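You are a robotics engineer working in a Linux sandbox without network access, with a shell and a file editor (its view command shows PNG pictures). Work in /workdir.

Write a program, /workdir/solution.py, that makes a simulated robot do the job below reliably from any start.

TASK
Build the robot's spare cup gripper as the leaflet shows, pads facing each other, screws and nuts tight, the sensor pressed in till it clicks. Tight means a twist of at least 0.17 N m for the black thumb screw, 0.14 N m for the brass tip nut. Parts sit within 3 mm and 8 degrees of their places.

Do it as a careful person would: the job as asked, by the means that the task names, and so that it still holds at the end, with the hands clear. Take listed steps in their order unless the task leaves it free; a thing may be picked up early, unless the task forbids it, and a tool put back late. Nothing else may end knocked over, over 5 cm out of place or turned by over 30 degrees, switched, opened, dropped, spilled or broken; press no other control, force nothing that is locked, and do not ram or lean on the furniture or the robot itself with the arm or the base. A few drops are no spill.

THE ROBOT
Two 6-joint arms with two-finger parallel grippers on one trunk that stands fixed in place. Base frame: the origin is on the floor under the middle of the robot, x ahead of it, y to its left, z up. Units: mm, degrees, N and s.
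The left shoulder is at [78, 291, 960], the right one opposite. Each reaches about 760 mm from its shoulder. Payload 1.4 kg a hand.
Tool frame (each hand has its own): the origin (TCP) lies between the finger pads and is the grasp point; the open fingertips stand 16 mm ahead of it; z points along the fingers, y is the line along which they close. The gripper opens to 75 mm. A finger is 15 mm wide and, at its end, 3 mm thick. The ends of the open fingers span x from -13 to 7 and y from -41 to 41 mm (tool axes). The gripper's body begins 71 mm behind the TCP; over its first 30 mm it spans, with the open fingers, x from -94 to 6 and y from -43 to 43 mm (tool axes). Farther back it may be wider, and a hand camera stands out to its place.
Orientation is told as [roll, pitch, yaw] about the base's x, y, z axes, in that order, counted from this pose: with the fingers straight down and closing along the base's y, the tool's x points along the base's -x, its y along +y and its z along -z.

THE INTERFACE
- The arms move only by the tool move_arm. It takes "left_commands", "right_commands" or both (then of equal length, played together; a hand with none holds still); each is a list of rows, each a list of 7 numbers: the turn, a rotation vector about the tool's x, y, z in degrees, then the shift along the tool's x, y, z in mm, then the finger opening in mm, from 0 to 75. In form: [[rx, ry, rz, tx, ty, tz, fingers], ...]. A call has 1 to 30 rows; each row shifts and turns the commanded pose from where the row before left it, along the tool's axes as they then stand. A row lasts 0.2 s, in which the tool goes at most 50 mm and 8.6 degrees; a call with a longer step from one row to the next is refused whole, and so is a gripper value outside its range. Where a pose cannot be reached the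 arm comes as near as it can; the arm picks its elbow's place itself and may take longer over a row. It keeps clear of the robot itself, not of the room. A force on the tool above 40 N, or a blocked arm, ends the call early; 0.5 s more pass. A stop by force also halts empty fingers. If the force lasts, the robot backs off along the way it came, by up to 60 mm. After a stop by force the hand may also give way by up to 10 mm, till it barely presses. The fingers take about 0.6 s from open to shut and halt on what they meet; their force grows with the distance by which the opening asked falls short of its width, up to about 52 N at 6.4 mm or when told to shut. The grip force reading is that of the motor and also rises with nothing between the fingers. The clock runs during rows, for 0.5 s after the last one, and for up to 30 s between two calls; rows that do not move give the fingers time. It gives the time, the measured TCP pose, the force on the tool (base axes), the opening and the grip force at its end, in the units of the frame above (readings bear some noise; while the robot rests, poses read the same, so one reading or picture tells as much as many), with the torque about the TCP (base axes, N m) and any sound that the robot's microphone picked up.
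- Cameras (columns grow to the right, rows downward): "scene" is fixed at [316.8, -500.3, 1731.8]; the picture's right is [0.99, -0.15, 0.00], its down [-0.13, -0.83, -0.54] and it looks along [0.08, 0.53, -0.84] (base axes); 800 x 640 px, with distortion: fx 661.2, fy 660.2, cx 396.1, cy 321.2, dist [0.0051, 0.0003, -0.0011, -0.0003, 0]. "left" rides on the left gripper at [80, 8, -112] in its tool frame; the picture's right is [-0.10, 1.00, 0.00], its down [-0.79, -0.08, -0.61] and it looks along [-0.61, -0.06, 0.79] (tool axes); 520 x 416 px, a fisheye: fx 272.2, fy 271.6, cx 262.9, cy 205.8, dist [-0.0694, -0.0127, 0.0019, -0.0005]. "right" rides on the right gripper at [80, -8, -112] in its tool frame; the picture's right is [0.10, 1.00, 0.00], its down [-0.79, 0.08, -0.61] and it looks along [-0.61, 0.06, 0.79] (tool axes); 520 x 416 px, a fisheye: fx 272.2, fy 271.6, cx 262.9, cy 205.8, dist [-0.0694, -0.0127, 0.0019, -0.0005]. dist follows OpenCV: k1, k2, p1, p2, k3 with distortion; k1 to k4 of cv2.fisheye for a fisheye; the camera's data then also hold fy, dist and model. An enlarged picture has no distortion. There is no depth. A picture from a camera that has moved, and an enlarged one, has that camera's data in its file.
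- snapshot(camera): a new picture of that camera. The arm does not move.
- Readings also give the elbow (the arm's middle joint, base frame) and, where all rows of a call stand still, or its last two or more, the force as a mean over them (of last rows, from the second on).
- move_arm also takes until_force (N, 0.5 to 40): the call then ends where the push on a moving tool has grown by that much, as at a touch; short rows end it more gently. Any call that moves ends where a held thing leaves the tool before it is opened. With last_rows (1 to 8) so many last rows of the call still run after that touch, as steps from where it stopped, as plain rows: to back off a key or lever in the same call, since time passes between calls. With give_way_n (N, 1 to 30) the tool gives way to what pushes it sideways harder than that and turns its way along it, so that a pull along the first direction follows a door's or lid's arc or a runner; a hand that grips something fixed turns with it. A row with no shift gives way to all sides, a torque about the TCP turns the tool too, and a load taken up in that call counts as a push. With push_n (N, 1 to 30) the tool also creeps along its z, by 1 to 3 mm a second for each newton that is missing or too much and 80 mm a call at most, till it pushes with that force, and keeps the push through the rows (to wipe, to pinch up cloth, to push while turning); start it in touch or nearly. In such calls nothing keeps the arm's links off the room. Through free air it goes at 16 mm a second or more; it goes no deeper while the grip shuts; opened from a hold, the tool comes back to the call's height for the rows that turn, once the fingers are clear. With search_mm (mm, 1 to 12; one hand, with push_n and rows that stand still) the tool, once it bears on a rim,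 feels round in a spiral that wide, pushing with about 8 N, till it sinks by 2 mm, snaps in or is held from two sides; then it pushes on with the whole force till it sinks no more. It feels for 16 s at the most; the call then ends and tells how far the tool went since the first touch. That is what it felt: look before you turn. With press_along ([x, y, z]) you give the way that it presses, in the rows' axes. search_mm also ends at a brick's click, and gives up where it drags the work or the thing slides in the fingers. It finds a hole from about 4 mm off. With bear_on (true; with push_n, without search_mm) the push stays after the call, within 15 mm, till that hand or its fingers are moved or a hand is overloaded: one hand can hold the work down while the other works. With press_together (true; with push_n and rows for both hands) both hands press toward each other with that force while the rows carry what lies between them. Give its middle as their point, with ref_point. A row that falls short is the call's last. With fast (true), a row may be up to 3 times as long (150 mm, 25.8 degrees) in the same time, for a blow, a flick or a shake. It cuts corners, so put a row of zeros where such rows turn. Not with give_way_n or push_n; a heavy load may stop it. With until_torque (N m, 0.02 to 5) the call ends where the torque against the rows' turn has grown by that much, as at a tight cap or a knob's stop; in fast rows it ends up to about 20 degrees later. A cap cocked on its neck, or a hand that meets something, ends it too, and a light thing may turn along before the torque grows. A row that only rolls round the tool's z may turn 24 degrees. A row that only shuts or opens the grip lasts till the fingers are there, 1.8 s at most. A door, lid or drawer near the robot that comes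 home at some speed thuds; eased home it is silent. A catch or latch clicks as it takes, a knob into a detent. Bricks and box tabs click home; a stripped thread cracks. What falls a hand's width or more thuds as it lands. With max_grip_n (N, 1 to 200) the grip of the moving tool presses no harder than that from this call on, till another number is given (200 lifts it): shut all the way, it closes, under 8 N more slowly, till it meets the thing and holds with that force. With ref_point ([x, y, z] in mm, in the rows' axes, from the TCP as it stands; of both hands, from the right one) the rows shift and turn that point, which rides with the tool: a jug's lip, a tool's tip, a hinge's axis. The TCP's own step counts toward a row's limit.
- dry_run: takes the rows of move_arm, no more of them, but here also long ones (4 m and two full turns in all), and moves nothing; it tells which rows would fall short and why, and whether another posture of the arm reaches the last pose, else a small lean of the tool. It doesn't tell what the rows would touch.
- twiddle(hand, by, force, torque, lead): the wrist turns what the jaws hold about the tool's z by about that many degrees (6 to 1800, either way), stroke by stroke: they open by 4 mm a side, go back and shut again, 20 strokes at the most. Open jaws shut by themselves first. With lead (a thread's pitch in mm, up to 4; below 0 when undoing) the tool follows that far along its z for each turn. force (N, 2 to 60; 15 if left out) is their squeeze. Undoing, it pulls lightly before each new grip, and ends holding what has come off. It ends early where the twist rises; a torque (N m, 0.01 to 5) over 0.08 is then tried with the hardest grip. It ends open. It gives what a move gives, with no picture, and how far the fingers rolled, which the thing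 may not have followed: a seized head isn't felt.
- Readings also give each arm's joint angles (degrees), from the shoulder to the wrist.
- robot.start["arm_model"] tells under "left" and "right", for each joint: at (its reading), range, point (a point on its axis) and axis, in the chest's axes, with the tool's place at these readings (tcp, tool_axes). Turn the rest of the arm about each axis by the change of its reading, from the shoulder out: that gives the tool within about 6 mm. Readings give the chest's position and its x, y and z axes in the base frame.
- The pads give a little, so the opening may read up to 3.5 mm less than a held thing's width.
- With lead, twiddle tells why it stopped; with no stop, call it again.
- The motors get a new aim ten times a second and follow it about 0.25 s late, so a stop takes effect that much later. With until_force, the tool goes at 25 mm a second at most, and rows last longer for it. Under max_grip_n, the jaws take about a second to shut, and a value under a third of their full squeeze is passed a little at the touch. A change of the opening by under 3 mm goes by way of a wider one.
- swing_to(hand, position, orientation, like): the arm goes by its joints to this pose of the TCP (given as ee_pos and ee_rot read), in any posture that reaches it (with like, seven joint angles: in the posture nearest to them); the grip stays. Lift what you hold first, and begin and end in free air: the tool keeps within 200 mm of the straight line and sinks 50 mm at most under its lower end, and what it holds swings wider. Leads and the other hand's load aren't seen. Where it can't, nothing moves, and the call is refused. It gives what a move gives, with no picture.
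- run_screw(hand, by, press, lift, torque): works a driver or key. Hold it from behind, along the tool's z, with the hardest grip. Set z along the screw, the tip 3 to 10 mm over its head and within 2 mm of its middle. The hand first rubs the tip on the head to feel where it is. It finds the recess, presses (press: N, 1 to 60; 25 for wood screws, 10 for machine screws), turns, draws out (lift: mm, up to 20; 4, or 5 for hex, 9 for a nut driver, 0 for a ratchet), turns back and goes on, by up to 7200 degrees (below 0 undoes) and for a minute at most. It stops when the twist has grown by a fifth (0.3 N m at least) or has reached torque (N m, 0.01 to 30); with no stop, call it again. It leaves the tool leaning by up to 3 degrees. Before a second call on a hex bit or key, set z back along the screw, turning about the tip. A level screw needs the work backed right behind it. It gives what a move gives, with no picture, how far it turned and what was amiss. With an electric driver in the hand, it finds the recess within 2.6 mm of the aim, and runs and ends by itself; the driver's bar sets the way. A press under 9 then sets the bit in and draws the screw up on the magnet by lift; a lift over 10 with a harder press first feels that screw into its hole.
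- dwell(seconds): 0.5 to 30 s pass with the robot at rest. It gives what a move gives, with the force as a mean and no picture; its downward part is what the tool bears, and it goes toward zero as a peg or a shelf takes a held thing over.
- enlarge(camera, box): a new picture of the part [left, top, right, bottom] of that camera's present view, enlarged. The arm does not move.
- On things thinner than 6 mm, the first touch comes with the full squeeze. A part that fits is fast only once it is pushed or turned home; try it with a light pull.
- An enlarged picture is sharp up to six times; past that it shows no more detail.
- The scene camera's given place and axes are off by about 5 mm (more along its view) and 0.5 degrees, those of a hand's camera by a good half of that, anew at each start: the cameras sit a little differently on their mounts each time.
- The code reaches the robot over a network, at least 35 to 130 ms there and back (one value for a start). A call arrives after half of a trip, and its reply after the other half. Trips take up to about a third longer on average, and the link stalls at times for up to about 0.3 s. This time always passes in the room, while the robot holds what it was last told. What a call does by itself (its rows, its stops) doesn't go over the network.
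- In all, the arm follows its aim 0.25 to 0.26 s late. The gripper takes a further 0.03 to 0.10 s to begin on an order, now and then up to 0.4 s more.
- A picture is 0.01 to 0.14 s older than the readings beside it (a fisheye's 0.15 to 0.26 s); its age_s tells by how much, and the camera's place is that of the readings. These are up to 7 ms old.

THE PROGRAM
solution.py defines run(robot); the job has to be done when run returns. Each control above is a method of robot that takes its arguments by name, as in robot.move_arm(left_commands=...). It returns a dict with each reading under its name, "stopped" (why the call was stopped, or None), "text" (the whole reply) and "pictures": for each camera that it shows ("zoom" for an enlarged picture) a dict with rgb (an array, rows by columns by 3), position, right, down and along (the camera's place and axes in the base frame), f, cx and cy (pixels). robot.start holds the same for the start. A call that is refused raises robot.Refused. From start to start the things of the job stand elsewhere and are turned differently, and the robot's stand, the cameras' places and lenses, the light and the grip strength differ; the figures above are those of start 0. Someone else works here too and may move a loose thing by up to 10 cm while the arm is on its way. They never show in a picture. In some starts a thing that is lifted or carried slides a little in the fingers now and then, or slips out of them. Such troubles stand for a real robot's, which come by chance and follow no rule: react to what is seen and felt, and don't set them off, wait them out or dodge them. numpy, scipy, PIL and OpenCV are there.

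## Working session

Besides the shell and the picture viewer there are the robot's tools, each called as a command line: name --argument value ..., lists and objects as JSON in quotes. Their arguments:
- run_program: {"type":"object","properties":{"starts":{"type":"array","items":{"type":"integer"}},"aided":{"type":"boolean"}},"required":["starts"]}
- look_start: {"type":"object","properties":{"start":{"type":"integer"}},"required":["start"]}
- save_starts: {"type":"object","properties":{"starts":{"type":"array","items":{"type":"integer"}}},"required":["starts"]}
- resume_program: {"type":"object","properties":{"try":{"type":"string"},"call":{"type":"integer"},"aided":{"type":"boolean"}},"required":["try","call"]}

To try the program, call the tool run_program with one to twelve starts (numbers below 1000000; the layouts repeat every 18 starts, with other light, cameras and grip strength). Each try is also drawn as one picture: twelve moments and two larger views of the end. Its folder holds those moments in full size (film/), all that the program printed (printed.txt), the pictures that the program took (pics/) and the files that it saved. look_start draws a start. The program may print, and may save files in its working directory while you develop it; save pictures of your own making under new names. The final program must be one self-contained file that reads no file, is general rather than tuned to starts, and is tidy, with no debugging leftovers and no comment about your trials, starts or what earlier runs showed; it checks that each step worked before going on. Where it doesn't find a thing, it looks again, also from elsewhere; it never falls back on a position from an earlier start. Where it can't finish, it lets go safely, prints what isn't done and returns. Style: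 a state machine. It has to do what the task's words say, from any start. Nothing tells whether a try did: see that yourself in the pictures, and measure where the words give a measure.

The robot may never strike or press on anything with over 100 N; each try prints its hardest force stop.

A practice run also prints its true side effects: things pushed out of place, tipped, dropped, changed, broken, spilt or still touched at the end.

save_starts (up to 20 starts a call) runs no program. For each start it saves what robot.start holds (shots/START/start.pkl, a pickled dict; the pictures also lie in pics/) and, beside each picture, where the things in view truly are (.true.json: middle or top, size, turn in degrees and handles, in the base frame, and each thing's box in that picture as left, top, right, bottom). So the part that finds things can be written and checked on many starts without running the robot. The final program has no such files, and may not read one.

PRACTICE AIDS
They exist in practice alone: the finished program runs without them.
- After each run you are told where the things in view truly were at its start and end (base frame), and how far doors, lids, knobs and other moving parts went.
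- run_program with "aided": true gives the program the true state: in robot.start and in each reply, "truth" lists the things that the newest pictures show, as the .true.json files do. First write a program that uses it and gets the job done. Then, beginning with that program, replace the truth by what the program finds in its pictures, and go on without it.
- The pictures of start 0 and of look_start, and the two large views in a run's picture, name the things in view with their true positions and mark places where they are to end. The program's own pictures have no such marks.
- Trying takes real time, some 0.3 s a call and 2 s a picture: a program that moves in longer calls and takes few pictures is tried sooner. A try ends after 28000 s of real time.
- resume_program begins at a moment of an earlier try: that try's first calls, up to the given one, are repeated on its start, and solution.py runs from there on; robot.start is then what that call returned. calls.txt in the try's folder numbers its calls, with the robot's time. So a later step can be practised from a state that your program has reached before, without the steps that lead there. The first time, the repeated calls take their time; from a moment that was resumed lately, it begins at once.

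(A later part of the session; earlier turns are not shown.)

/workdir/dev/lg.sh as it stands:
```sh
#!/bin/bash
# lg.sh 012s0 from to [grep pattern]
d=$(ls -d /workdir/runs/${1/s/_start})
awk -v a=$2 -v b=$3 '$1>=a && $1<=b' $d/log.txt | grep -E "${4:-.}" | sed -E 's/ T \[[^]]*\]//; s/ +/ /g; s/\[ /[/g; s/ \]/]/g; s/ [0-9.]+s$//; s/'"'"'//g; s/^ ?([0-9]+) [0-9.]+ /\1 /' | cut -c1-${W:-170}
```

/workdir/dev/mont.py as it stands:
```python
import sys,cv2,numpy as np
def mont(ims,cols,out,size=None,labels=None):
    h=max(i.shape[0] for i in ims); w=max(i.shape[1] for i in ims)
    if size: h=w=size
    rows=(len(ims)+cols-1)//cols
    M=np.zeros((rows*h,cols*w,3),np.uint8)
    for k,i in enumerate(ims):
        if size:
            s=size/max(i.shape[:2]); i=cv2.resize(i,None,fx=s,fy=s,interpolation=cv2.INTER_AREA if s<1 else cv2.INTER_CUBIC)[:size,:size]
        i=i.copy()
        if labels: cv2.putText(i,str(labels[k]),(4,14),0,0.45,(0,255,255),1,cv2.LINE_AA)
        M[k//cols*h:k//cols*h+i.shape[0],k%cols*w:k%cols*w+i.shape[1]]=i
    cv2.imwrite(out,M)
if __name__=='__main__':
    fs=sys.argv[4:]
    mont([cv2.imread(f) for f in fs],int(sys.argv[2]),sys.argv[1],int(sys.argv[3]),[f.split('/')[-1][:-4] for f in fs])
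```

```bash
cd /workdir && W=600 dev/lg.sh 038s149 0 900 "stock|SETBACK|PLAN" | cut -c1-700 | head -60
```

```text
7 STATE take_stock real 22 cpu 4
104 stock [(dowel, array([361., -90.]), 0, 0.0), (dowel, array([361., -140.]), 0, 0.0), (cover, array([364., 403.]), 0, np.float64(0.78)), (finger, array([617., -230.]), 0, np.float64(0.81)), (finger, array([461., -351.]), 0, np.float64(0.82)), (pad, array([571., -74.]), 0, np.float64(0.76)), (tip plate, array([428., -26.]), 0, np.float64(0.74)), (tip plate, array([327., 13.]), 0, np.float64(0.81)), (tip nut, array([380., -383.]), 0, np.float64(0.51)), (tip nut, array([645., -283.]), 0, np.float64(0.5)), (thumb screw, array([492., -154.]), 0, np.float64(0.65)), (sensor, array([562., -197.]), 0
104 PLAN pinion left cost 1.5 lean [10, 10] seat
158 stock [(dowel, array([361., -90.]), 0, 0.0), (dowel, array([361., -140.]), 0, 0.0), (cover, array([364., 403.]), 0, np.float64(0.78)), (finger, array([617., -230.]), 0, np.float64(0.81)), (finger, array([461., -351.]), 0, np.float64(0.82)), (pad, array([571., -74.]), 0, np.float64(0.76)), (tip plate, array([428., -26.]), 0, np.float64(0.74)), (tip plate, array([327., 13.]), 0, np.float64(0.81)), (tip nut, array([380., -383.]), 0, np.float64(0.51)), (tip nut, array([645., -283.]), 0, np.float64(0.5)), (thumb screw, array([492., -154.]), 0, np.float64(0.65)), (sensor, array([562., -197.]), 0
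158 PLAN jaw rack left cost 0.7 lean [20, 20] seat
195 stock [(dowel, array([361., -90.]), 0, 0.0), (dowel, array([361., -140.]), 0, 0.0), (cover, array([364., 403.]), 0, np.float64(0.78)), (finger, array([617., -230.]), 0, np.float64(0.81)), (finger, array([461., -351.]), 0, np.float64(0.82)), (pad, array([571., -74.]), 0, np.float64(0.76)), (tip plate, array([428., -26.]), 0, np.float64(0.74)), (tip plate, array([327., 13.]), 0, np.float64(0.81)), (tip nut, array([380., -383.]), 0, np.float64(0.51)), (tip nut, array([645., -283.]), 0, np.float64(0.5)), (thumb screw, array([492., -154.]), 0, np.float64(0.65)), (sensor, array([562., -197.]), 0
195 PLAN jaw rack left cost 5.5 lean [35, 35] seat
233 stock [(dowel, array([361., -90.]), 0, 0.0), (dowel, array([361., -140.]), 0, 0.0), (cover, array([364., 403.]), 0, np.float64(0.78)), (finger, array([617., -230.]), 0, np.float64(0.81)), (finger, array([461., -351.]), 0, np.float64(0.82)), (pad, array([571., -74.]), 0, np.float64(0.76)), (tip plate, array([428., -26.]), 0, np.float64(0.74)), (tip plate, array([327., 13.]), 0, np.float64(0.81)), (tip nut, array([380., -383.]), 0, np.float64(0.51)), (tip nut, array([645., -283.]), 0, np.float64(0.5)), (thumb screw, array([492., -154.]), 0, np.float64(0.65)), (sensor, array([562., -197.]), 0
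233 PLAN dowel left cost 2.1 lean [0, 0] seat
268 stock [(dowel, array([361., -140.]), 0, 0.0), (cover, array([364., 403.]), 0, np.float64(0.78)), (finger, array([617., -230.]), 0, np.float64(0.81)), (finger, array([461., -351.]), 0, np.float64(0.82)), (pad, array([571., -74.]), 0, np.float64(0.76)), (tip plate, array([428., -26.]), 0, np.float64(0.74)), (tip plate, array([327., 13.]), 0, np.float64(0.81)), (tip nut, array([380., -383.]), 0, np.float64(0.51)), (tip nut, array([645., -283.]), 0, np.float64(0.5)), (thumb screw, array([492., -154.]), 0, np.float64(0.65)), (sensor, array([562., -197.]), 0, np.float64(0.74)), (thumb screw, arr
268 PLAN dowel right cost 3.4 lean [30, 30] seat
298 stock [(cover, array([364., 403.]), 0, np.float64(0.78)), (finger, array([617., -230.]), 0, np.float64(0.81)), (finger, array([461., -351.]), 0, np.float64(0.82)), (pad, array([571., -74.]), 0, np.float64(0.76)), (tip plate, array([428., -26.]), 0, np.float64(0.74)), (tip plate, array([327., 13.]), 0, np.float64(0.81)), (tip nut, array([380., -383.]), 0, np.float64(0.51)), (tip nut, array([645., -283.]), 0, np.float64(0.5)), (thumb screw, array([492., -154.]), 0, np.float64(0.65)), (sensor, array([562., -197.]), 0, np.float64(0.74)), (thumb screw, array([357., 111.]), 0, np.float64(0.6))]
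298 PLAN cover left cost 1.4 lean [20, 20] seat
345 stock [(finger, array([617., -230.]), 0, np.float64(0.81)), (finger, array([461., -351.]), 0, np.float64(0.82)), (pad, array([571., -74.]), 0, np.float64(0.76)), (tip plate, array([428., -26.]), 0, np.float64(0.74)), (tip plate, array([327., 13.]), 0, np.float64(0.81)), (tip nut, array([380., -383.]), 0, np.float64(0.51)), (tip nut, array([645., -283.]), 0, np.float64(0.5)), (thumb screw, array([492., -154.]), 0, np.float64(0.65)), (sensor, array([562., -197.]), 0, np.float64(0.74)), (thumb screw, array([357., 111.]), 0, np.float64(0.6))]
345 PLAN thumb screw left cost 0.3 lean [0, 0] seat
373 stock [(finger, array([617., -230.]), 0, np.float64(0.81)), (finger, array([461., -351.]), 0, np.float64(0.82)), (pad, array([571., -74.]), 0, np.float64(0.76)), (tip plate, array([428., -26.]), 0, np.float64(0.74)), (tip plate, array([327., 13.]), 0, np.float64(0.81)), (tip nut, array([380., -383.]), 0, np.float64(0.51)), (tip nut, array([645., -283.]), 0, np.float64(0.5)), (thumb screw, array([492., -154.]), 0, np.float64(0.65)), (sensor, array([562., -197.]), 0, np.float64(0.74))]
459 stock [(finger, array([617., -230.]), 0, np.float64(0.81)), (finger, array([461., -351.]), 0, np.float64(0.82)), (pad, array([571., -74.]), 0, np.float64(0.76)), (tip plate, array([428., -26.]), 0, np.float64(0.74)), (tip plate, array([327., 13.]), 0, np.float64(0.81)), (tip nut, array([380., -383.]), 0, np.float64(0.51)), (tip nut, array([645., -283.]), 0, np.float64(0.5)), (thumb screw, array([492., -154.]), 0, np.float64(0.65)), (sensor, array([562., -197.]), 0, np.float64(0.74))]
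459 PLAN thumb screw right cost 1.3 lean [25, 25] seat
463 SETBACK the thumb screw is not where it was seen
463 STATE take_stock real 820 cpu 79
499 stock [(finger, array([617., -230.]), 0, np.float64(0.81)), (finger, array([461., -351.]), 0, np.float64(0.82)), (pad, array([571., -74.]), 0, np.float64(0.76)), (tip plate, array([428., -26.]), 0, np.float64(0.74)), (tip plate, array([327., 13.]), 0, np.float64(0.81)), (tip nut, array([380., -383.]), 0, np.float64(0.51)), (tip nut, array([645., -283.]), 0, np.float64(0.5)), (sensor, array([562., -197.]), 0, np.float64(0.74)), (thumb screw, array([501., -182.]), 69, np.float64(0.46))]
499 PLAN thumb screw right cost 2.7 lean [-36, 35] seat
532 stock [(finger, array([617., -230.]), 0, np.float64(0.81)), (finger, array([461., -351.]), 0, np.float64(0.82)), (pad, array([571., -74.]), 0, np.float64(0.76)), (tip plate, array([428., -26.]), 0, np.float64(0.74)), (tip plate, array([327., 13.]), 0, np.float64(0.81)), (tip nut, array([380., -383.]), 0, np.float64(0.51)), (tip nut, array([645., -283.]), 0, np.float64(0.5)), (sensor, array([562., -197.]), 0, np.float64(0.74))]
620 stock [(finger, array([617., -230.]), 0, np.float64(0.81)), (finger, array([461., -351.]), 0, np.float64(0.82)), (pad, array([571., -74.]), 0, np.float64(0.76)), (tip plate, array([428., -26.]), 0, np.float64(0.74)), (tip plate, array([327., 13.]), 0, np.float64(0.81)), (tip nut, array([380., -383.]), 0, np.float64(0.51)), (tip nut, array([645., -283.]), 0, np.float64(0.5)), (sensor, array([562., -197.]), 0, np.float64(0.74))]
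620 PLAN sensor right cost 3.8 lean [35, 35] seat
660 stock [(finger, array([617., -230.]), 0, np.float64(0.81)), (finger, array([461., -351.]), 0, np.float64(0.82)), (pad, array([571., -74.]), 0, np.float64(0.76)), (tip plate, array([428., -26.]), 0, np.float64(0.74)), (tip plate, array([327., 13.]), 0, np.float64(0.81)), (tip nut, array([380., -383.]), 0, np.float64(0.51)), (tip nut, array([645., -283.]), 0, np.float64(0.5))]
660 PLAN finger right cost 4.5 lean [0, 0] relay
684 stock [(finger, array([617., -230.]), 0, np.float64(0.81)), (pad, array([571., -74.]), 0, np.float64(0.76)), (tip plate, array([428., -26.]), 0, np.float64(0.74)), (tip plate, array([327., 13.]), 0, np.float64(0.81)), (tip nut, array([380., -383.]), 0, np.float64(0.51)), (tip nut, array([645., -283.]), 0, np.float64(0.5)), (tip plate, array([370., -57.]), 90, np.float64(0.4)), (finger, array([362., -17.]), 0, np.float64(0.82))]
684 PLAN finger left cost 1.1 lean [20, 20] seat
717 stock [(finger, array([617., -230.]), 0, np.float64(0.81)), (pad, array([571., -74.]), 0, np.float64(0.76)), (tip plate, array([428., -26.]), 0, np.float64(0.74)), (tip plate, array([327., 13.]), 0, np.float64(0.81)), (tip nut, array([380., -383.]), 0, np.float64(0.51)), (tip nut, array([645., -283.]), 0, np.float64(0.5)), (tip plate, array([370., -57.]), 90, np.float64(0.4))]
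717 PLAN finger right cost 6.1 lean [30, 30] relay
739 stock [(pad, array([571., -74.]), 0, np.float64(0.76)), (tip plate, array([428., -26.]), 0, np.float64(0.74)), (tip plate, array([327., 13.]), 0, np.float64(0.81)), (tip nut, array([380., -383.]), 0, np.float64(0.51)), (tip nut, array([645., -283.]), 0, np.float64(0.5)), (tip plate, array([370., -57.]), 90, np.float64(0.4)), (finger, array([365., -23.]), 1, np.float64(0.81))]
739 PLAN finger left cost 1.6 lean [25, 25] seat
795 stock [(pad, array([571., -74.]), 0, np.float64(0.76)), (tip plate, array([428., -26.]), 0, np.float64(0.74)), (tip plate, array([327., 13.]), 0, np.float64(0.81)), (tip nut, array([380., -383.]), 0, np.float64(0.51)), (tip nut, array([645., -283.]), 0, np.float64(0.5)), (tip plate, array([370., -57.]), 90, np.float64(0.4))]
795 PLAN pad right cost 4.8 lean [41, 40] seat
878 stock [(tip plate, array([428., -26.]), 0, np.float64(0.74)), (tip plate, array([327., 13.]), 0, np.float64(0.81)), (tip nut, array([380., -383.]), 0, np.float64(0.51)), (tip nut, array([645., -283.]), 0, np.float64(0.5)), (tip plate, array([370., -57.]), 90, np.float64(0.4))]
878 SETBACK no pad is in sight
881 STATE take_stock real 1386 cpu 125
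```

View /workdir/runs/038_start145/film/07_398s.png

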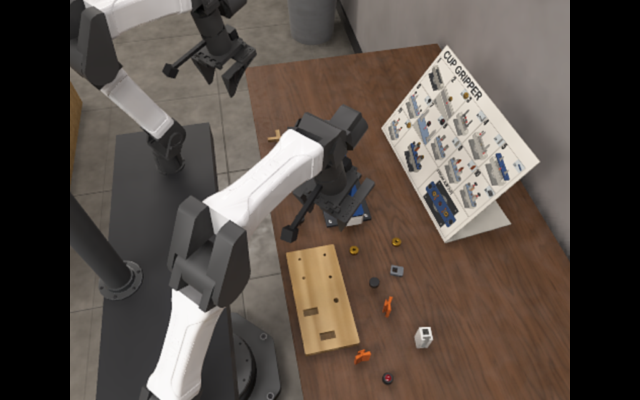

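```bash
cd /workdir && ls runs/038_start149/film runs/038_start160/film; ls runs/038_start149 | grep -v ck_; W=200 dev/lg.sh 038s149 0 104 "fit pad|STATE|swing" | head -90; cat dev/sf.py; cat dev/harness.py
```

```text
runs/038_start149/film:
00_0s.png
01_47s.png
02_100s.png
03_175s.png
04_271s.png
05_427s.png
06_696s.png
07_860s.png
08_1064s.png
09_1310s.png
10_1617s.png
11_1912s.png

runs/038_start160/film:
00_0s.png
01_23s.png
02_58s.png
03_89s.png
04_131s.png
05_165s.png
06_237s.png
07_306s.png
08_385s.png
09_481s.png
10_670s.png
11_753s.png
calls.txt
film
film.png
fits.pkl
log.txt
pics
printed.txt
q.txt
solution.py
0 STATE locate real 2 cpu 1
1 l 14 swing<park [191.2 430.8 993.2] F [1.2 1. -0.4] op 75.0 0.1 
2 r 9 swing<park [192. -433.9 991.5] F [1.3 -0.1 0.9] op 75.0 0.2 
5 l 5 swing<park [212.2 408. 992.1] F [-0.6 0.4 -0.7] op 75.0 0.0 
6 r 6 swing<park [152.8 -461.3 991.4] F [-0.6 1.4 -0.2] op 75.0 0.0 
7 STATE take_stock real 22 cpu 4
20 fit pad fit_resting<identify [(s, 20)] score 0.76 n 174 d [1.16 0.24 -0.12 0.09 -0.68 1.]
37 STATE look_closer real 132 cpu 20
38 l 13 swing<calibrate [465. 237.2 927.5] F [-3.4 -0.7 -0.2] op 50.0 0.0 
40 l 13 swing<calibrate [389. 122.1 962.9] F [0.5 0.5 -0.2] op 50.0 0.1 
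43 l 9 swing<calibrate [383.6 211.3 912.7] F [0.8 0. -0.4] op 50.0 0.1 
45 l 23 swing<calibrate [394.3 152.5 957.3] F [0.1 0.4 -1.3] op 50.0 0.0 
48 l 8 swing<calibrate [444. 115.2 988.] F [-2.1 1.2 -1.4] op 50.0 0.0 
50 l 10 swing<calibrate [355.9 35.9 918.6] F [0.4 -1.1 0.4] op 50.0 0.1 
53 l 25 swing<calibrate [427.3 60.3 956.2] F [0.4 -0.7 1.2] op 50.0 0.1 
55 l 21 swing<travel [505.4 57.6 960.] F [-3.7 2.7 -1.7] op 75.0 0.0 
58 l 13 swing<travel [378.2 94.6 945.1] F [0.7 -0.2 -0.9] op 75.0 0.0 
60 l 15 swing<park [216.1 408. 991.6] F [0.7 1. 1.] op 75.0 0.0 
61 r 22 swing<calibrate [470.2 -38.3 920.6] F [-2.6 -1.1 0.7] op 50.0 0.1 
63 r 14 swing<calibrate [509.4 -28.6 929.3] F [-3.8 -1.4 -1.4] op 50.0 0.1 
66 r 14 swing<calibrate [390.5 106.9 965.] F [-1.3 -3.4 -0.5] op 50.0 0.1 
68 r 10 swing<calibrate [387.6 9.9 930.9] F [1.3 1.9 0.9] op 50.0 0.1 
71 r 27 swing<calibrate [363.2 75.1 909.6] F [0.3 -2.4 -0.4] op 50.0 0.0 
73 r 10 swing<calibrate [446.9 55.4 979.4] F [-0.7 -1.1 0.9] op 50.0 0.0 
76 r 12 swing<calibrate [379.5 1.6 920.5] F [1.4 1.8 0.4] op 50.0 0.0 
78 r 13 swing<travel [505.9 -67.3 948.7] F [-2.1 -2. -1.3] op 75.0 0.0 
80 r 12 swing<travel [379.6 -102.2 940.8] F [0.9 0.3 0.3] op 75.0 0.1 
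82 r 18 swing<park [155.1 -461.5 992.3] F [0.7 -1.7 0.7] op 75.0 0.0 
83 l 17 swing<travel [544.2 249.1 959.8] F [-4.2 0.9 -0.7] op 75.0 0.1 
87 l 8 swing<travel [439.6 269.2 955.7] F [2.7 -0.2 1.4] op 75.0 0.0 
90 l 13 swing<park [213.4 410.2 991.4] F [1.2 1.1 1.4] op 75.0 0.1 
91 r 19 swing<travel [543.6 -249.1 956.4] F [-1.7 -0.8 -0.5] op 75.0 0.0 
93 fit pad fit_resting<identify [(r, 93)] score 0.07 n 97 d [6.09 -4.21 0.01 0.01 0.02 -3.94]
93 fit pad fit_resting<identify [(r, 93)] score 0.10 n 93 d [4.06 -5.21 0. -0. 0.02 -0.45]
93 fit pad fit_resting<identify [(r, 93)] score 0.11 n 78 d [2.93 5.97 0.03 -0.03 -0.01 -0.42]
94 r 8 swing<travel [440.7 -270.9 949.6] F [0.2 0.8 -0.2] op 75.0 0.0 
98 fit pad fit_resting<identify [(r, 98)] score 0.08 n 121 d [-6.35 -6.34 -0.01 -0.03 0.02 2.8]
98 fit pad fit_resting<identify [(r, 98)] score 0.09 n 84 d [-7.2 -6.49 -0.02 0.01 -0. 3.3]
100 r 16 swing<park [154.2 -461.7 992.1] F [0.3 -1.4 0.7] op 75.0 0.1 
101 l 16 swing<travel [547.5 429.2 957.9] F [-2.8 -0.9 0.4] op 75.0 0.0 
103 l 15 swing<travel [380.6 492.7 941.3] F [1.4 1.2 0.9] op 75.0 0.0 
104 STATE choose real 227 cpu 26
104 STATE pick pinion real 243 cpu 38
"""show fits: sf.py RUN cols size n1 n2 ... (call numbers, or a:b ranges); prefix r = raw"""
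import sys,pickle,glob,cv2,numpy as np
from mont import mont
def fits(run):
    out=[]
    try:
        with open(run+'/fits.pkl','rb') as f:
            while True: out.append(pickle.load(f))
    except (EOFError,FileNotFoundError,pickle.UnpicklingError): pass
    return out
def picmap(run):
    calls=[l.split() for l in open(run+'/calls.txt')]
    ns=[int(c[0]) for c in calls if c[3] in('enlarge','snapshot')]
    fs=[f for f in sorted(glob.glob(run+'/pics/*.png'),key=lambda f:int(f.split('/')[-1].split('_')[0])) if not f.split('/')[-1].startswith('000_')]
    return dict(zip(ns[len(ns)-len(fs):],fs))
def rundir(a): return sorted(glob.glob('/workdir/runs/'+a.replace('s','_start') +('' if 's' in a else '_*')))[0]
if __name__=='__main__':
    run=rundir(sys.argv[1]); pm=picmap(run); F=fits(run); ims=[]; labs=[]
    for a in sys.argv[4:]:
        raw=a[0]=='r'; a=a.lstrip('r')
        ns=[n for n in pm if int(a.split(':')[0])<=n<=int(a.split(':')[-1])]
        for n in ns:
            im=cv2.imread(pm[n]); lab=str(n); last={}
            for r in F:
                for v in r['views']:
                    if v['n']==n: last[r['name']]=(r,v)
            for k,(r,v) in enumerate(last.values()):
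                lab+=' %s %.2f'%(r['name'],r['score'])
                if not raw:
                    for p in v['px']: cv2.circle(im,(int(p[0]*16),int(p[1]*16)),14,[(0,255,0),(255,0,255),(0,255,255),(255,255,0)][k%4],-1,cv2.LINE_AA,4)
            ims.append(np.ascontiguousarray(im[::-1,::-1]) if im.shape[0]==im.shape[1] else im); labs.append(lab)
    mont(ims,int(sys.argv[2]),'/workdir/view/m.png',int(sys.argv[3]),labs)
"""Dev-only logging round the program: wraps robot calls and fits."""
import sys,os,time,pickle,inspect
os.environ.setdefault('OMP_NUM_THREADS','1')
import numpy as np,cv2
np.set_printoptions(precision=2,suppress=True,linewidth=200)
LOG=None; S=dict(n=0,clock=0,pic=0,t0=time.time(),depth=0)
def log(*a):
    global LOG
    if LOG is None: LOG=open('log.txt','w')
    print('%4d %6.1f'%(S['n'],S['clock']),*a,file=LOG,flush=True)
def caller(k=2,n=3):
    out=[]; f=sys._getframe(k)
    while f and len(out)<n:
        nm=f.f_code.co_name
        if nm not in('call','play','w','<listcomp>','<genexpr>','<lambda>','run','slide','shift','call2','sw2','steer'): out.append(nm)
        f=f.f_back
    return '<'.join(out)
class Spy:
    def __init__(s,robot): s._r=robot; s.start=robot.start; s.Refused=robot.Refused; s.last=robot.start
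    def __getattr__(s,name):
        fn=getattr(s._r,name)
        def w(**kw):
            S['n']+=1
            try: r=fn(**kw)
            except s.Refused as e: log('REFUSED',name,e); raise
            S['clock']=r.get('clock',S['clock']); s.last=r
            if name in('enlarge','snapshot'):
                S['pic']+=1
                for p in r['pictures'].values(): p['n']=S['n']; p['cam']=kw['camera']
                return r
            h=kw.get('hand') or ('left' if 'left_commands' in kw else 'right')
            extra=[l for l in r['text'].split('\n') if l and not l.startswith(('left_','right_','chest','clock')) and 'joints allow' not in l]
            o={k:v for k,v in kw.items() if 'commands' not in k}
            log(' ',h[0],name if name!='move_arm' else len(kw[h+'_commands']),caller(2,2),np.array(r[h+'_ee_pos']),'F',np.array(r[h+'_force']),'T',np.array(r[h+'_wrist_torque']),'op',r[h+'_opening'],r[h+'_gripper_force'],o or '',' | '.join(extra))
            return r
        return w
def install(M,save=True):
    """M: list of modules sharing the names."""
    m0=M[0]; init=m0.View.__init__
    def vinit(self,picture,*a,**k): init(self,picture,*a,**k); self.n=picture.get('n',0); self.cam=picture.get('cam','?')
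    m0.View.__init__=vinit
    def wrapfit(fn,name):
        sig=inspect.signature(fn)
        def w(*a,**k):
            S['depth']+=1; t=time.time()
            try: F=fn(*a,**k)
            finally: S['depth']-=1
            if S['depth']==0 and not S.get('quiet'):
                b=sig.bind(*a,**k); b.apply_defaults(); A=b.arguments; fr=A['frame'] if 'frame' in A else min(A['frames'],key=lambda f:m0.gap(f,F.frame)[1])
                nm=A['group'][0][0].name; d=np.r_[F.frame[:3,3]-fr[:3,3],m0.turn_of(F.frame[:3,:3]@fr[:3,:3].T)]
                log('   fit',nm,caller(2,2),[(v.cam[0],v.n) for v in A['views']],'score %.2f n %d'%(F.score,F.count),'d',d,'%.2fs'%(time.time()-t))
                if save:
                    rec=dict(name=nm,who=caller(2,3),views=[dict(n=v.n,cam=v.cam,camera=v.camera,f=v.f,centre=v.centre,screens=[(s.name,p,g,s.blocks if s.name in('arm','jaws') else None) for s,p,g in v.screens],px=m0.Outline(v,A['group'],F.frame,A['blockers'],6).pixels(F.frame).astype(np.float32)) for v in A['views']],group=[(s.name,p) for s,p in A['group']],frame=F.frame,start=fr,slack=A['slack'],score=F.score,info=F.information,blockers=[(s.name,p,g) for s,p,g in A['blockers']])
                    with open('fits.pkl','ab') as f: pickle.dump(rec,f)
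            return F
        return w
    for name in('fit','search'):
        w=wrapfit(getattr(m0,name),name)
        for m in M:
            if hasattr(m,name): setattr(m,name,w)
def mods():
    import glob,importlib
    d=S.get('src','/workdir/src'); sys.path.insert(0,d)
    return [importlib.import_module(os.path.basename(f)[:-3]) for f in sorted(glob.glob(d+'/m*.py'))][::-1]

def drive(robot,resume=None,stop=None,hook=None,prepare=None):
    """Run the job with logging and checkpoints. resume: run folder whose checkpoint at this clock is loaded."""
    import glob,traceback
    M=mods(); install(M); m=M[0]; spy=Spy(robot)
    for x in M: x.log=log; x.print=lambda *a: log('PRINT',*a)
    cv2.setNumThreads(1)
    fixed={'robot':spy}
    for k in m.KINDS+[m.BOARD]: fixed['k'+k.name]=k; fixed['s'+k.name]=k.shape
    for s in (m.HOUSING,m.CRADLE,m.LEAFLET): fixed['s'+s.name]=s
    ids={id(v):k for k,v in fixed.items()}
    class P(pickle.Pickler):
        def persistent_id(s,o): return ids.get(id(o))
    class U(pickle.Unpickler):
        def persistent_load(s,k): return fixed[k]
    def enter(job,state):
        h=job.handling; nm=state.__name__; kind=h.kind.name if h and nm not in('choose','take_stock') else ''
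        log('STATE',nm,kind,'real %.0f cpu %.0f'%(time.time()-S['t0'],time.process_time()))
        for lens in [job.cell.lens]+[a.lens for a in job.cell.arms]: lens['rgb']=np.zeros(np.shape(lens['rgb'])[:2]+(0,))
        with open('ck_%d_%.1f.pkl'%(S['n'],S['clock']),'wb') as f: P(f).dump((job,nm,S['n']))
        if stop and stop(job,nm,kind): return None
        return state()
    m.Job.enter=enter; state=None
    QF=open('q.txt','w'); call=m.Cell.call; sw=m.Cell.sight_work
    def call2(cell,name,**k):
        r=call(cell,name,**k)
        for a in cell.arms:
            if a.side+'_commands' in k: print('m',S['n'],a.side,*a.chain.inverse(a.reading)[0][0].round(3),*a.chain.inverse(a.aim)[0][0].round(3),*a.force,*a.torque,file=QF,flush=True)
        return r
    def sw2(cell,arm,views,*a):
        ok=sw(cell,arm,views,*a)
        if ok: print('s',S['n'],arm.side,*arm.chain.inverse(arm.reading)[0][0].round(3),*arm.chain.inverse(arm.tool())[0][0].round(3),*(arm.tool()-arm.reading)[:3,3].round(2),file=QF,flush=True)
        return ok
    m.Cell.call=call2; m.Cell.sight_work=sw2
    if robot.start.get('clock',1)>0:
        job,nm,S['n']=U(open(glob.glob('/workdir/runs/%s/ck_%d_*.pkl'%resume)[0],'rb')).load(); state=getattr(job,nm)
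        for a in job.cell.arms:
            if a.side+'_ee_pos' in robot.start: a.read(robot.start)
    else: job=m.Job(spy)
    if prepare: state=prepare(job,m) or state
    try: hook(job,m) if hook else job.run(state)
    except Exception: log(traceback.format_exc()); print(traceback.format_exc()[-600:])
    print('seated',sum(bool(s.part) for st in job.steps for s in st),'real %.0f cpu %.0f'%(time.time()-S['t0'],time.process_time()))
```

```bash
cd /workdir/dev && python sf.py 038s145 3 520 r247 r248 r249 r251 r253 r256 && cp ../view/m.png ../view/a.png && python sf.py 038s149 4 400 r8:12 r92:99 && cp ../view/m.png ../view/b.png
```

```text
(no output)
```

View /workdir/view/a.png

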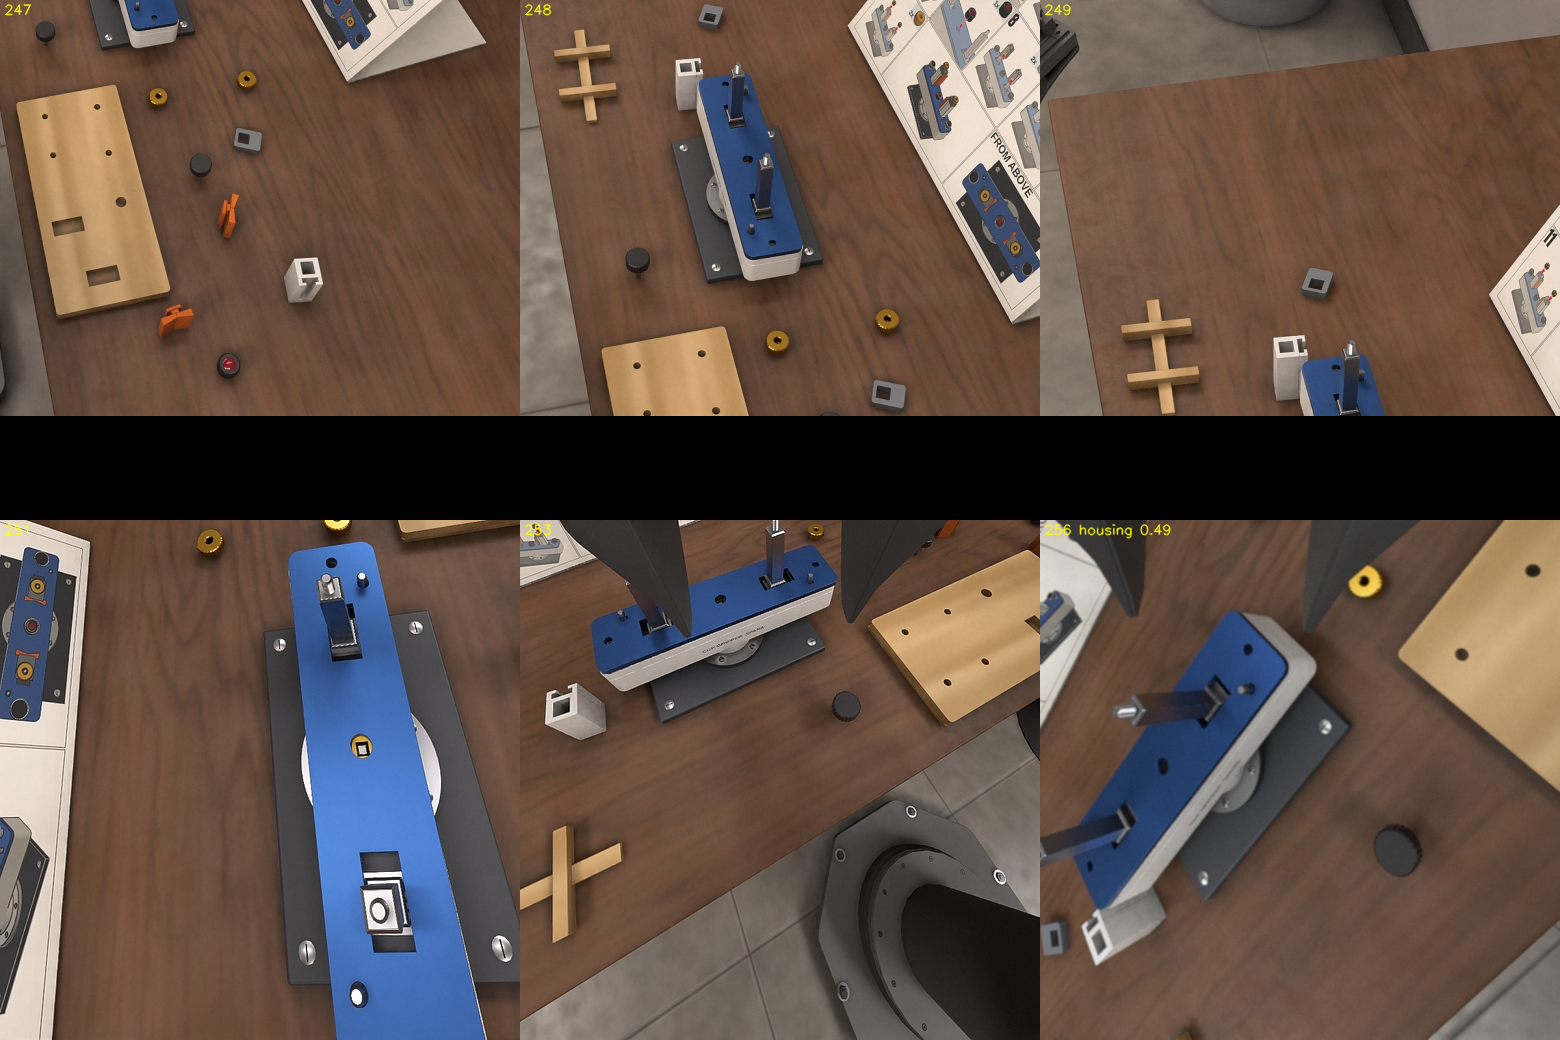

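View /workdir/view/b.png

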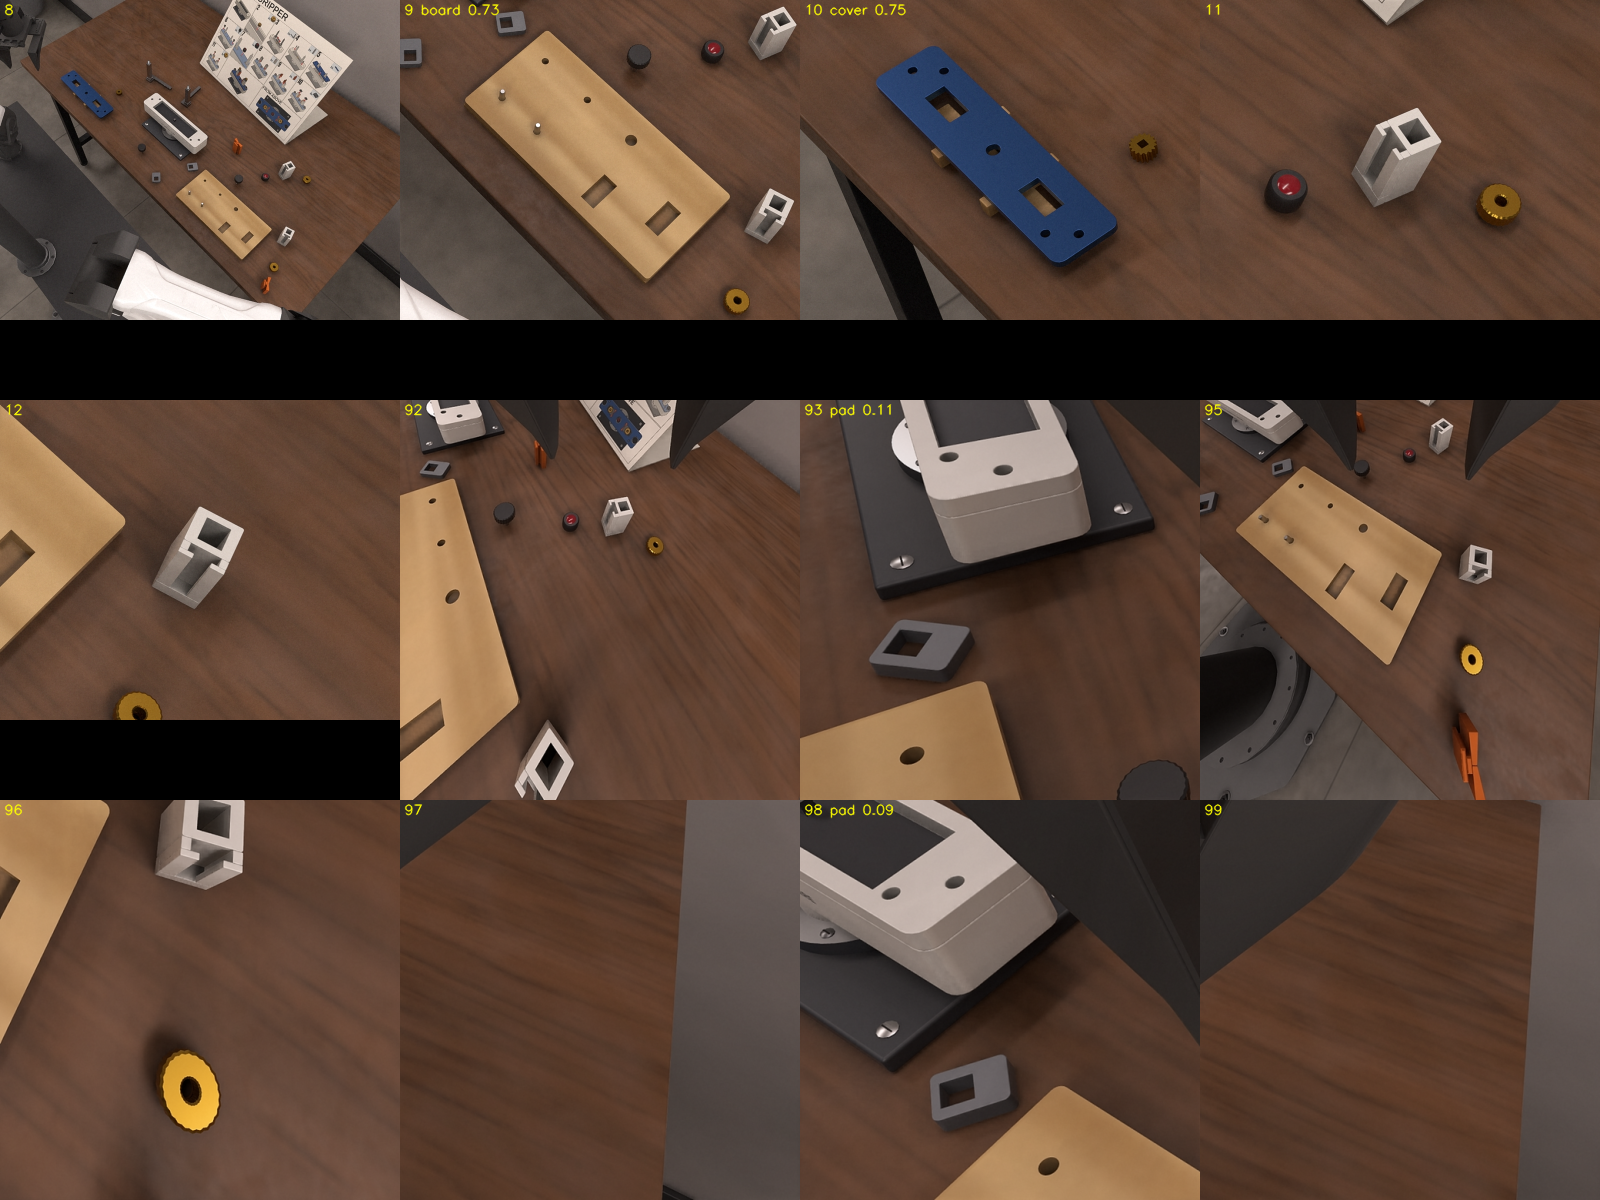

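```bash
cd /workdir/dev && cat off.py truths.py; sed -n 1,60p ../src/m4_parts.py
```

```text
"""Load a checkpoint offline; replay recorded pictures."""
from util import *
import glob,json,harness
from sf import picmap,rundir,fits
M=harness.mods(); m=M[0]
class Rep:
    class Refused(Exception): pass
    def __init__(s,run): s.pm=picmap(run); s.n=0
    def pic(s,n):
        f=s.pm[n]; j=json.load(open(f[:-4]+'.json')); j['rgb']=cv2.imread(f)[...,::-1].copy(); return j
    def enlarge(s,camera,box):
        s.n=min(k for k in s.pm if k>s.n); return dict(text='',stopped=None,pictures=dict(zoom=s.pic(s.n)))
def load(a,n):
    run=rundir(a); R=Rep(run); fixed={'robot':R}
    for k in m.KINDS+[m.BOARD]: fixed['k'+k.name]=k; fixed['s'+k.name]=k.shape
    for s in (m.HOUSING,m.CRADLE,m.LEAFLET): fixed['s'+s.name]=s
    class U(pickle.Unpickler):
        def persistent_load(s,k): return fixed[k]
    fs=sorted(glob.glob(run+'/ck_*.pkl'),key=lambda f:int(f.split('ck_')[1].split('_')[0]))
    f=[f for f in fs if int(f.split('ck_')[1].split('_')[0])<=n][-1]
    job,nm,R.n=U(open(f,'rb')).load(); return job,nm,R
SH={k.name:k.shape for k in m.KINDS+[m.BOARD]}; SH.update({s.name:s for s in (m.HOUSING,m.CRADLE,m.LEAFLET,m.platform_shape(),m.wrist_shape())})
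def refit_data(a,n,name=None):
    """The recorded fits that use picture n: views, group, start frame, slack, blockers, result."""
    run=rundir(a); R=Rep(run); out=[]
    for r in fits(run):
        if any(v['n']==n for v in r['views']) and name in (None,r['name']): out.append(revive(r,R))
    return out
def revive(r,R):
    V=[]
    for v in r['views']:
        sc=[]
        for nm,p,g,b in v['screens']:
            if b is None: s=SH[nm]
            else: s=m.Shape(nm); s.blocks=b
            sc.append((s,p,g))
        V.append(m.View(R.pic(v['n']),v['camera'],sc)); V[-1].n=v['n']
    return dict(r,views=V,group=[(SH[s],p) for s,p in r['group']],blockers=[(SH[s],p,g) for s,p,g in r['blockers']])
def over(v,group,frame,blockers=(),im=None,col=(0,255,0),sp=6,z=1):
    im=cv2.resize(v.rgb[...,::-1],None,fx=z,fy=z,interpolation=cv2.INTER_CUBIC) if im is None else im
    for p in m.Outline(v,group,frame,blockers,sp).pixels(frame): cv2.circle(im,tuple(int(((c+.5)*z-.5)*16) for c in p),14,col,-1,cv2.LINE_AA,4)
    return im
def up(im): return np.ascontiguousarray(im[::-1,::-1]) if im.shape[0]==im.shape[1] else im
import json, sys, numpy as np
def things(i):
    T={}
    for c in ('scene','left','right'):
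        for t in json.load(open(f'shots/{i}/pics/000_{c}.true.json'))['things']:
            T[(t['name'],tuple(t['centre']))]=t
    return list(T.values())
if __name__=='__main__':
    import collections
    allp=collections.defaultdict(list)
    for i in map(int,sys.argv[1:]):
        T=things(i)
        print(i,len(T),[ (t['name'],t['centre'],t['tilt'],t['size'],t['yaw']) for t in T if t['tilt']>0], set(t['foot_top_z'][0] for t in T), set(k for t in T for k in t)-{'name','centre','size','yaw','tilt','foot_top_z','box'})
        for t in T: allp[t['name']].append(t['centre']+[t['yaw']]+t['size'])
    for n,p in allp.items():
        p=np.array(p); print(n,len(p),p.min(0),p.max(0))
from m3_shapes import *


# ----------------------------------------------------------------------------
# The kit. A part's origin lies at its foot, on the axis that it goes in along; x points to the housing's middle.
# ----------------------------------------------------------------------------

TABLE = 740.0
HOUSING_HEIGHT = 70.0


def housing_shape():
    shape, outer, pocket = Shape("housing"), rect(-114, 114, -28, 28, 8), rect(-78, 78, -19.5, 19.5)
    for outline, z in ((outer, 0), (outer, -37), (pocket, 0), (pocket, -9.75)):
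        shape.rim(outline, z)
    shape.pierced(outer, pocket, -9.75, 0)
    shape.block(outer, -37, -9.75)
    for side in (1, -1):
        shape.rim(circle(3.4, 102 * side), 0)
        shape.rim(circle(3.2, 86 * side, -17 * side), 0)
    shape.block(square(6), -9.75, -2.4)
    shape.rim(square(6), -2.4)
    shape.rim(square(4), -0.9)
    shape.block(circle(28, count=12), -61, -37)
    shape.block(circle(40, count=16), -61, -53)
    shape.box(rect(-89.3, 89.3, -59.2, 59.2), -70, -61)
    for x, y in grid((-78, 78), (-48, 48)):
        shape.rim(circle(4.3, x, y), -59.5)
    return shape


def pinion_shape():
    shape, bore = Shape("pinion"), square(6.5)
    angles = np.radians(np.arange(16)[:, None] * 22.5 + [-8.9, -3, 3, 8.9]).ravel()
    teeth = np.c_[np.cos(angles), np.sin(angles)] * np.tile([8.62, 10.2, 10.2, 8.62], 16)[:, None]
    shape.rim(teeth, 9)
    shape.rim(bore, 9)
    shape.rim(bore, 0)
    shape.pierced(circle(8.6, count=16), bore, 0, 9)
    return shape


def rack_shape():
    shape = Shape("jaw rack")
    shape.box(rect(-11, 82, 9.9, 18.9), 0.3, 9.7)
    shape.box(rect(-10.9, 10.5, -9.3, 9.9), 0.3, 9.7)
    for side, z0, z1, z2 in ((16, 9.7, 16.8, 18.2), (11.9, 18.2, 79.5, 81)):
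        shape.box(square(side), z0, z1)
        shape.block(square(side), z1, z2, square(side - 2))
        shape.rim(square(side - 2), z2)
    shape.barrel(2.6, 81, 91)
    shape.cone(2.6, 91, 1.7, 93)
    return shape


def dowel_shape():
    shape = Shape("dowel")
    shape.barrel(3, 2, 24)
    shape.cone(3, 24, 2, 26)
    shape.cone(3, 2, 2, 0)
```

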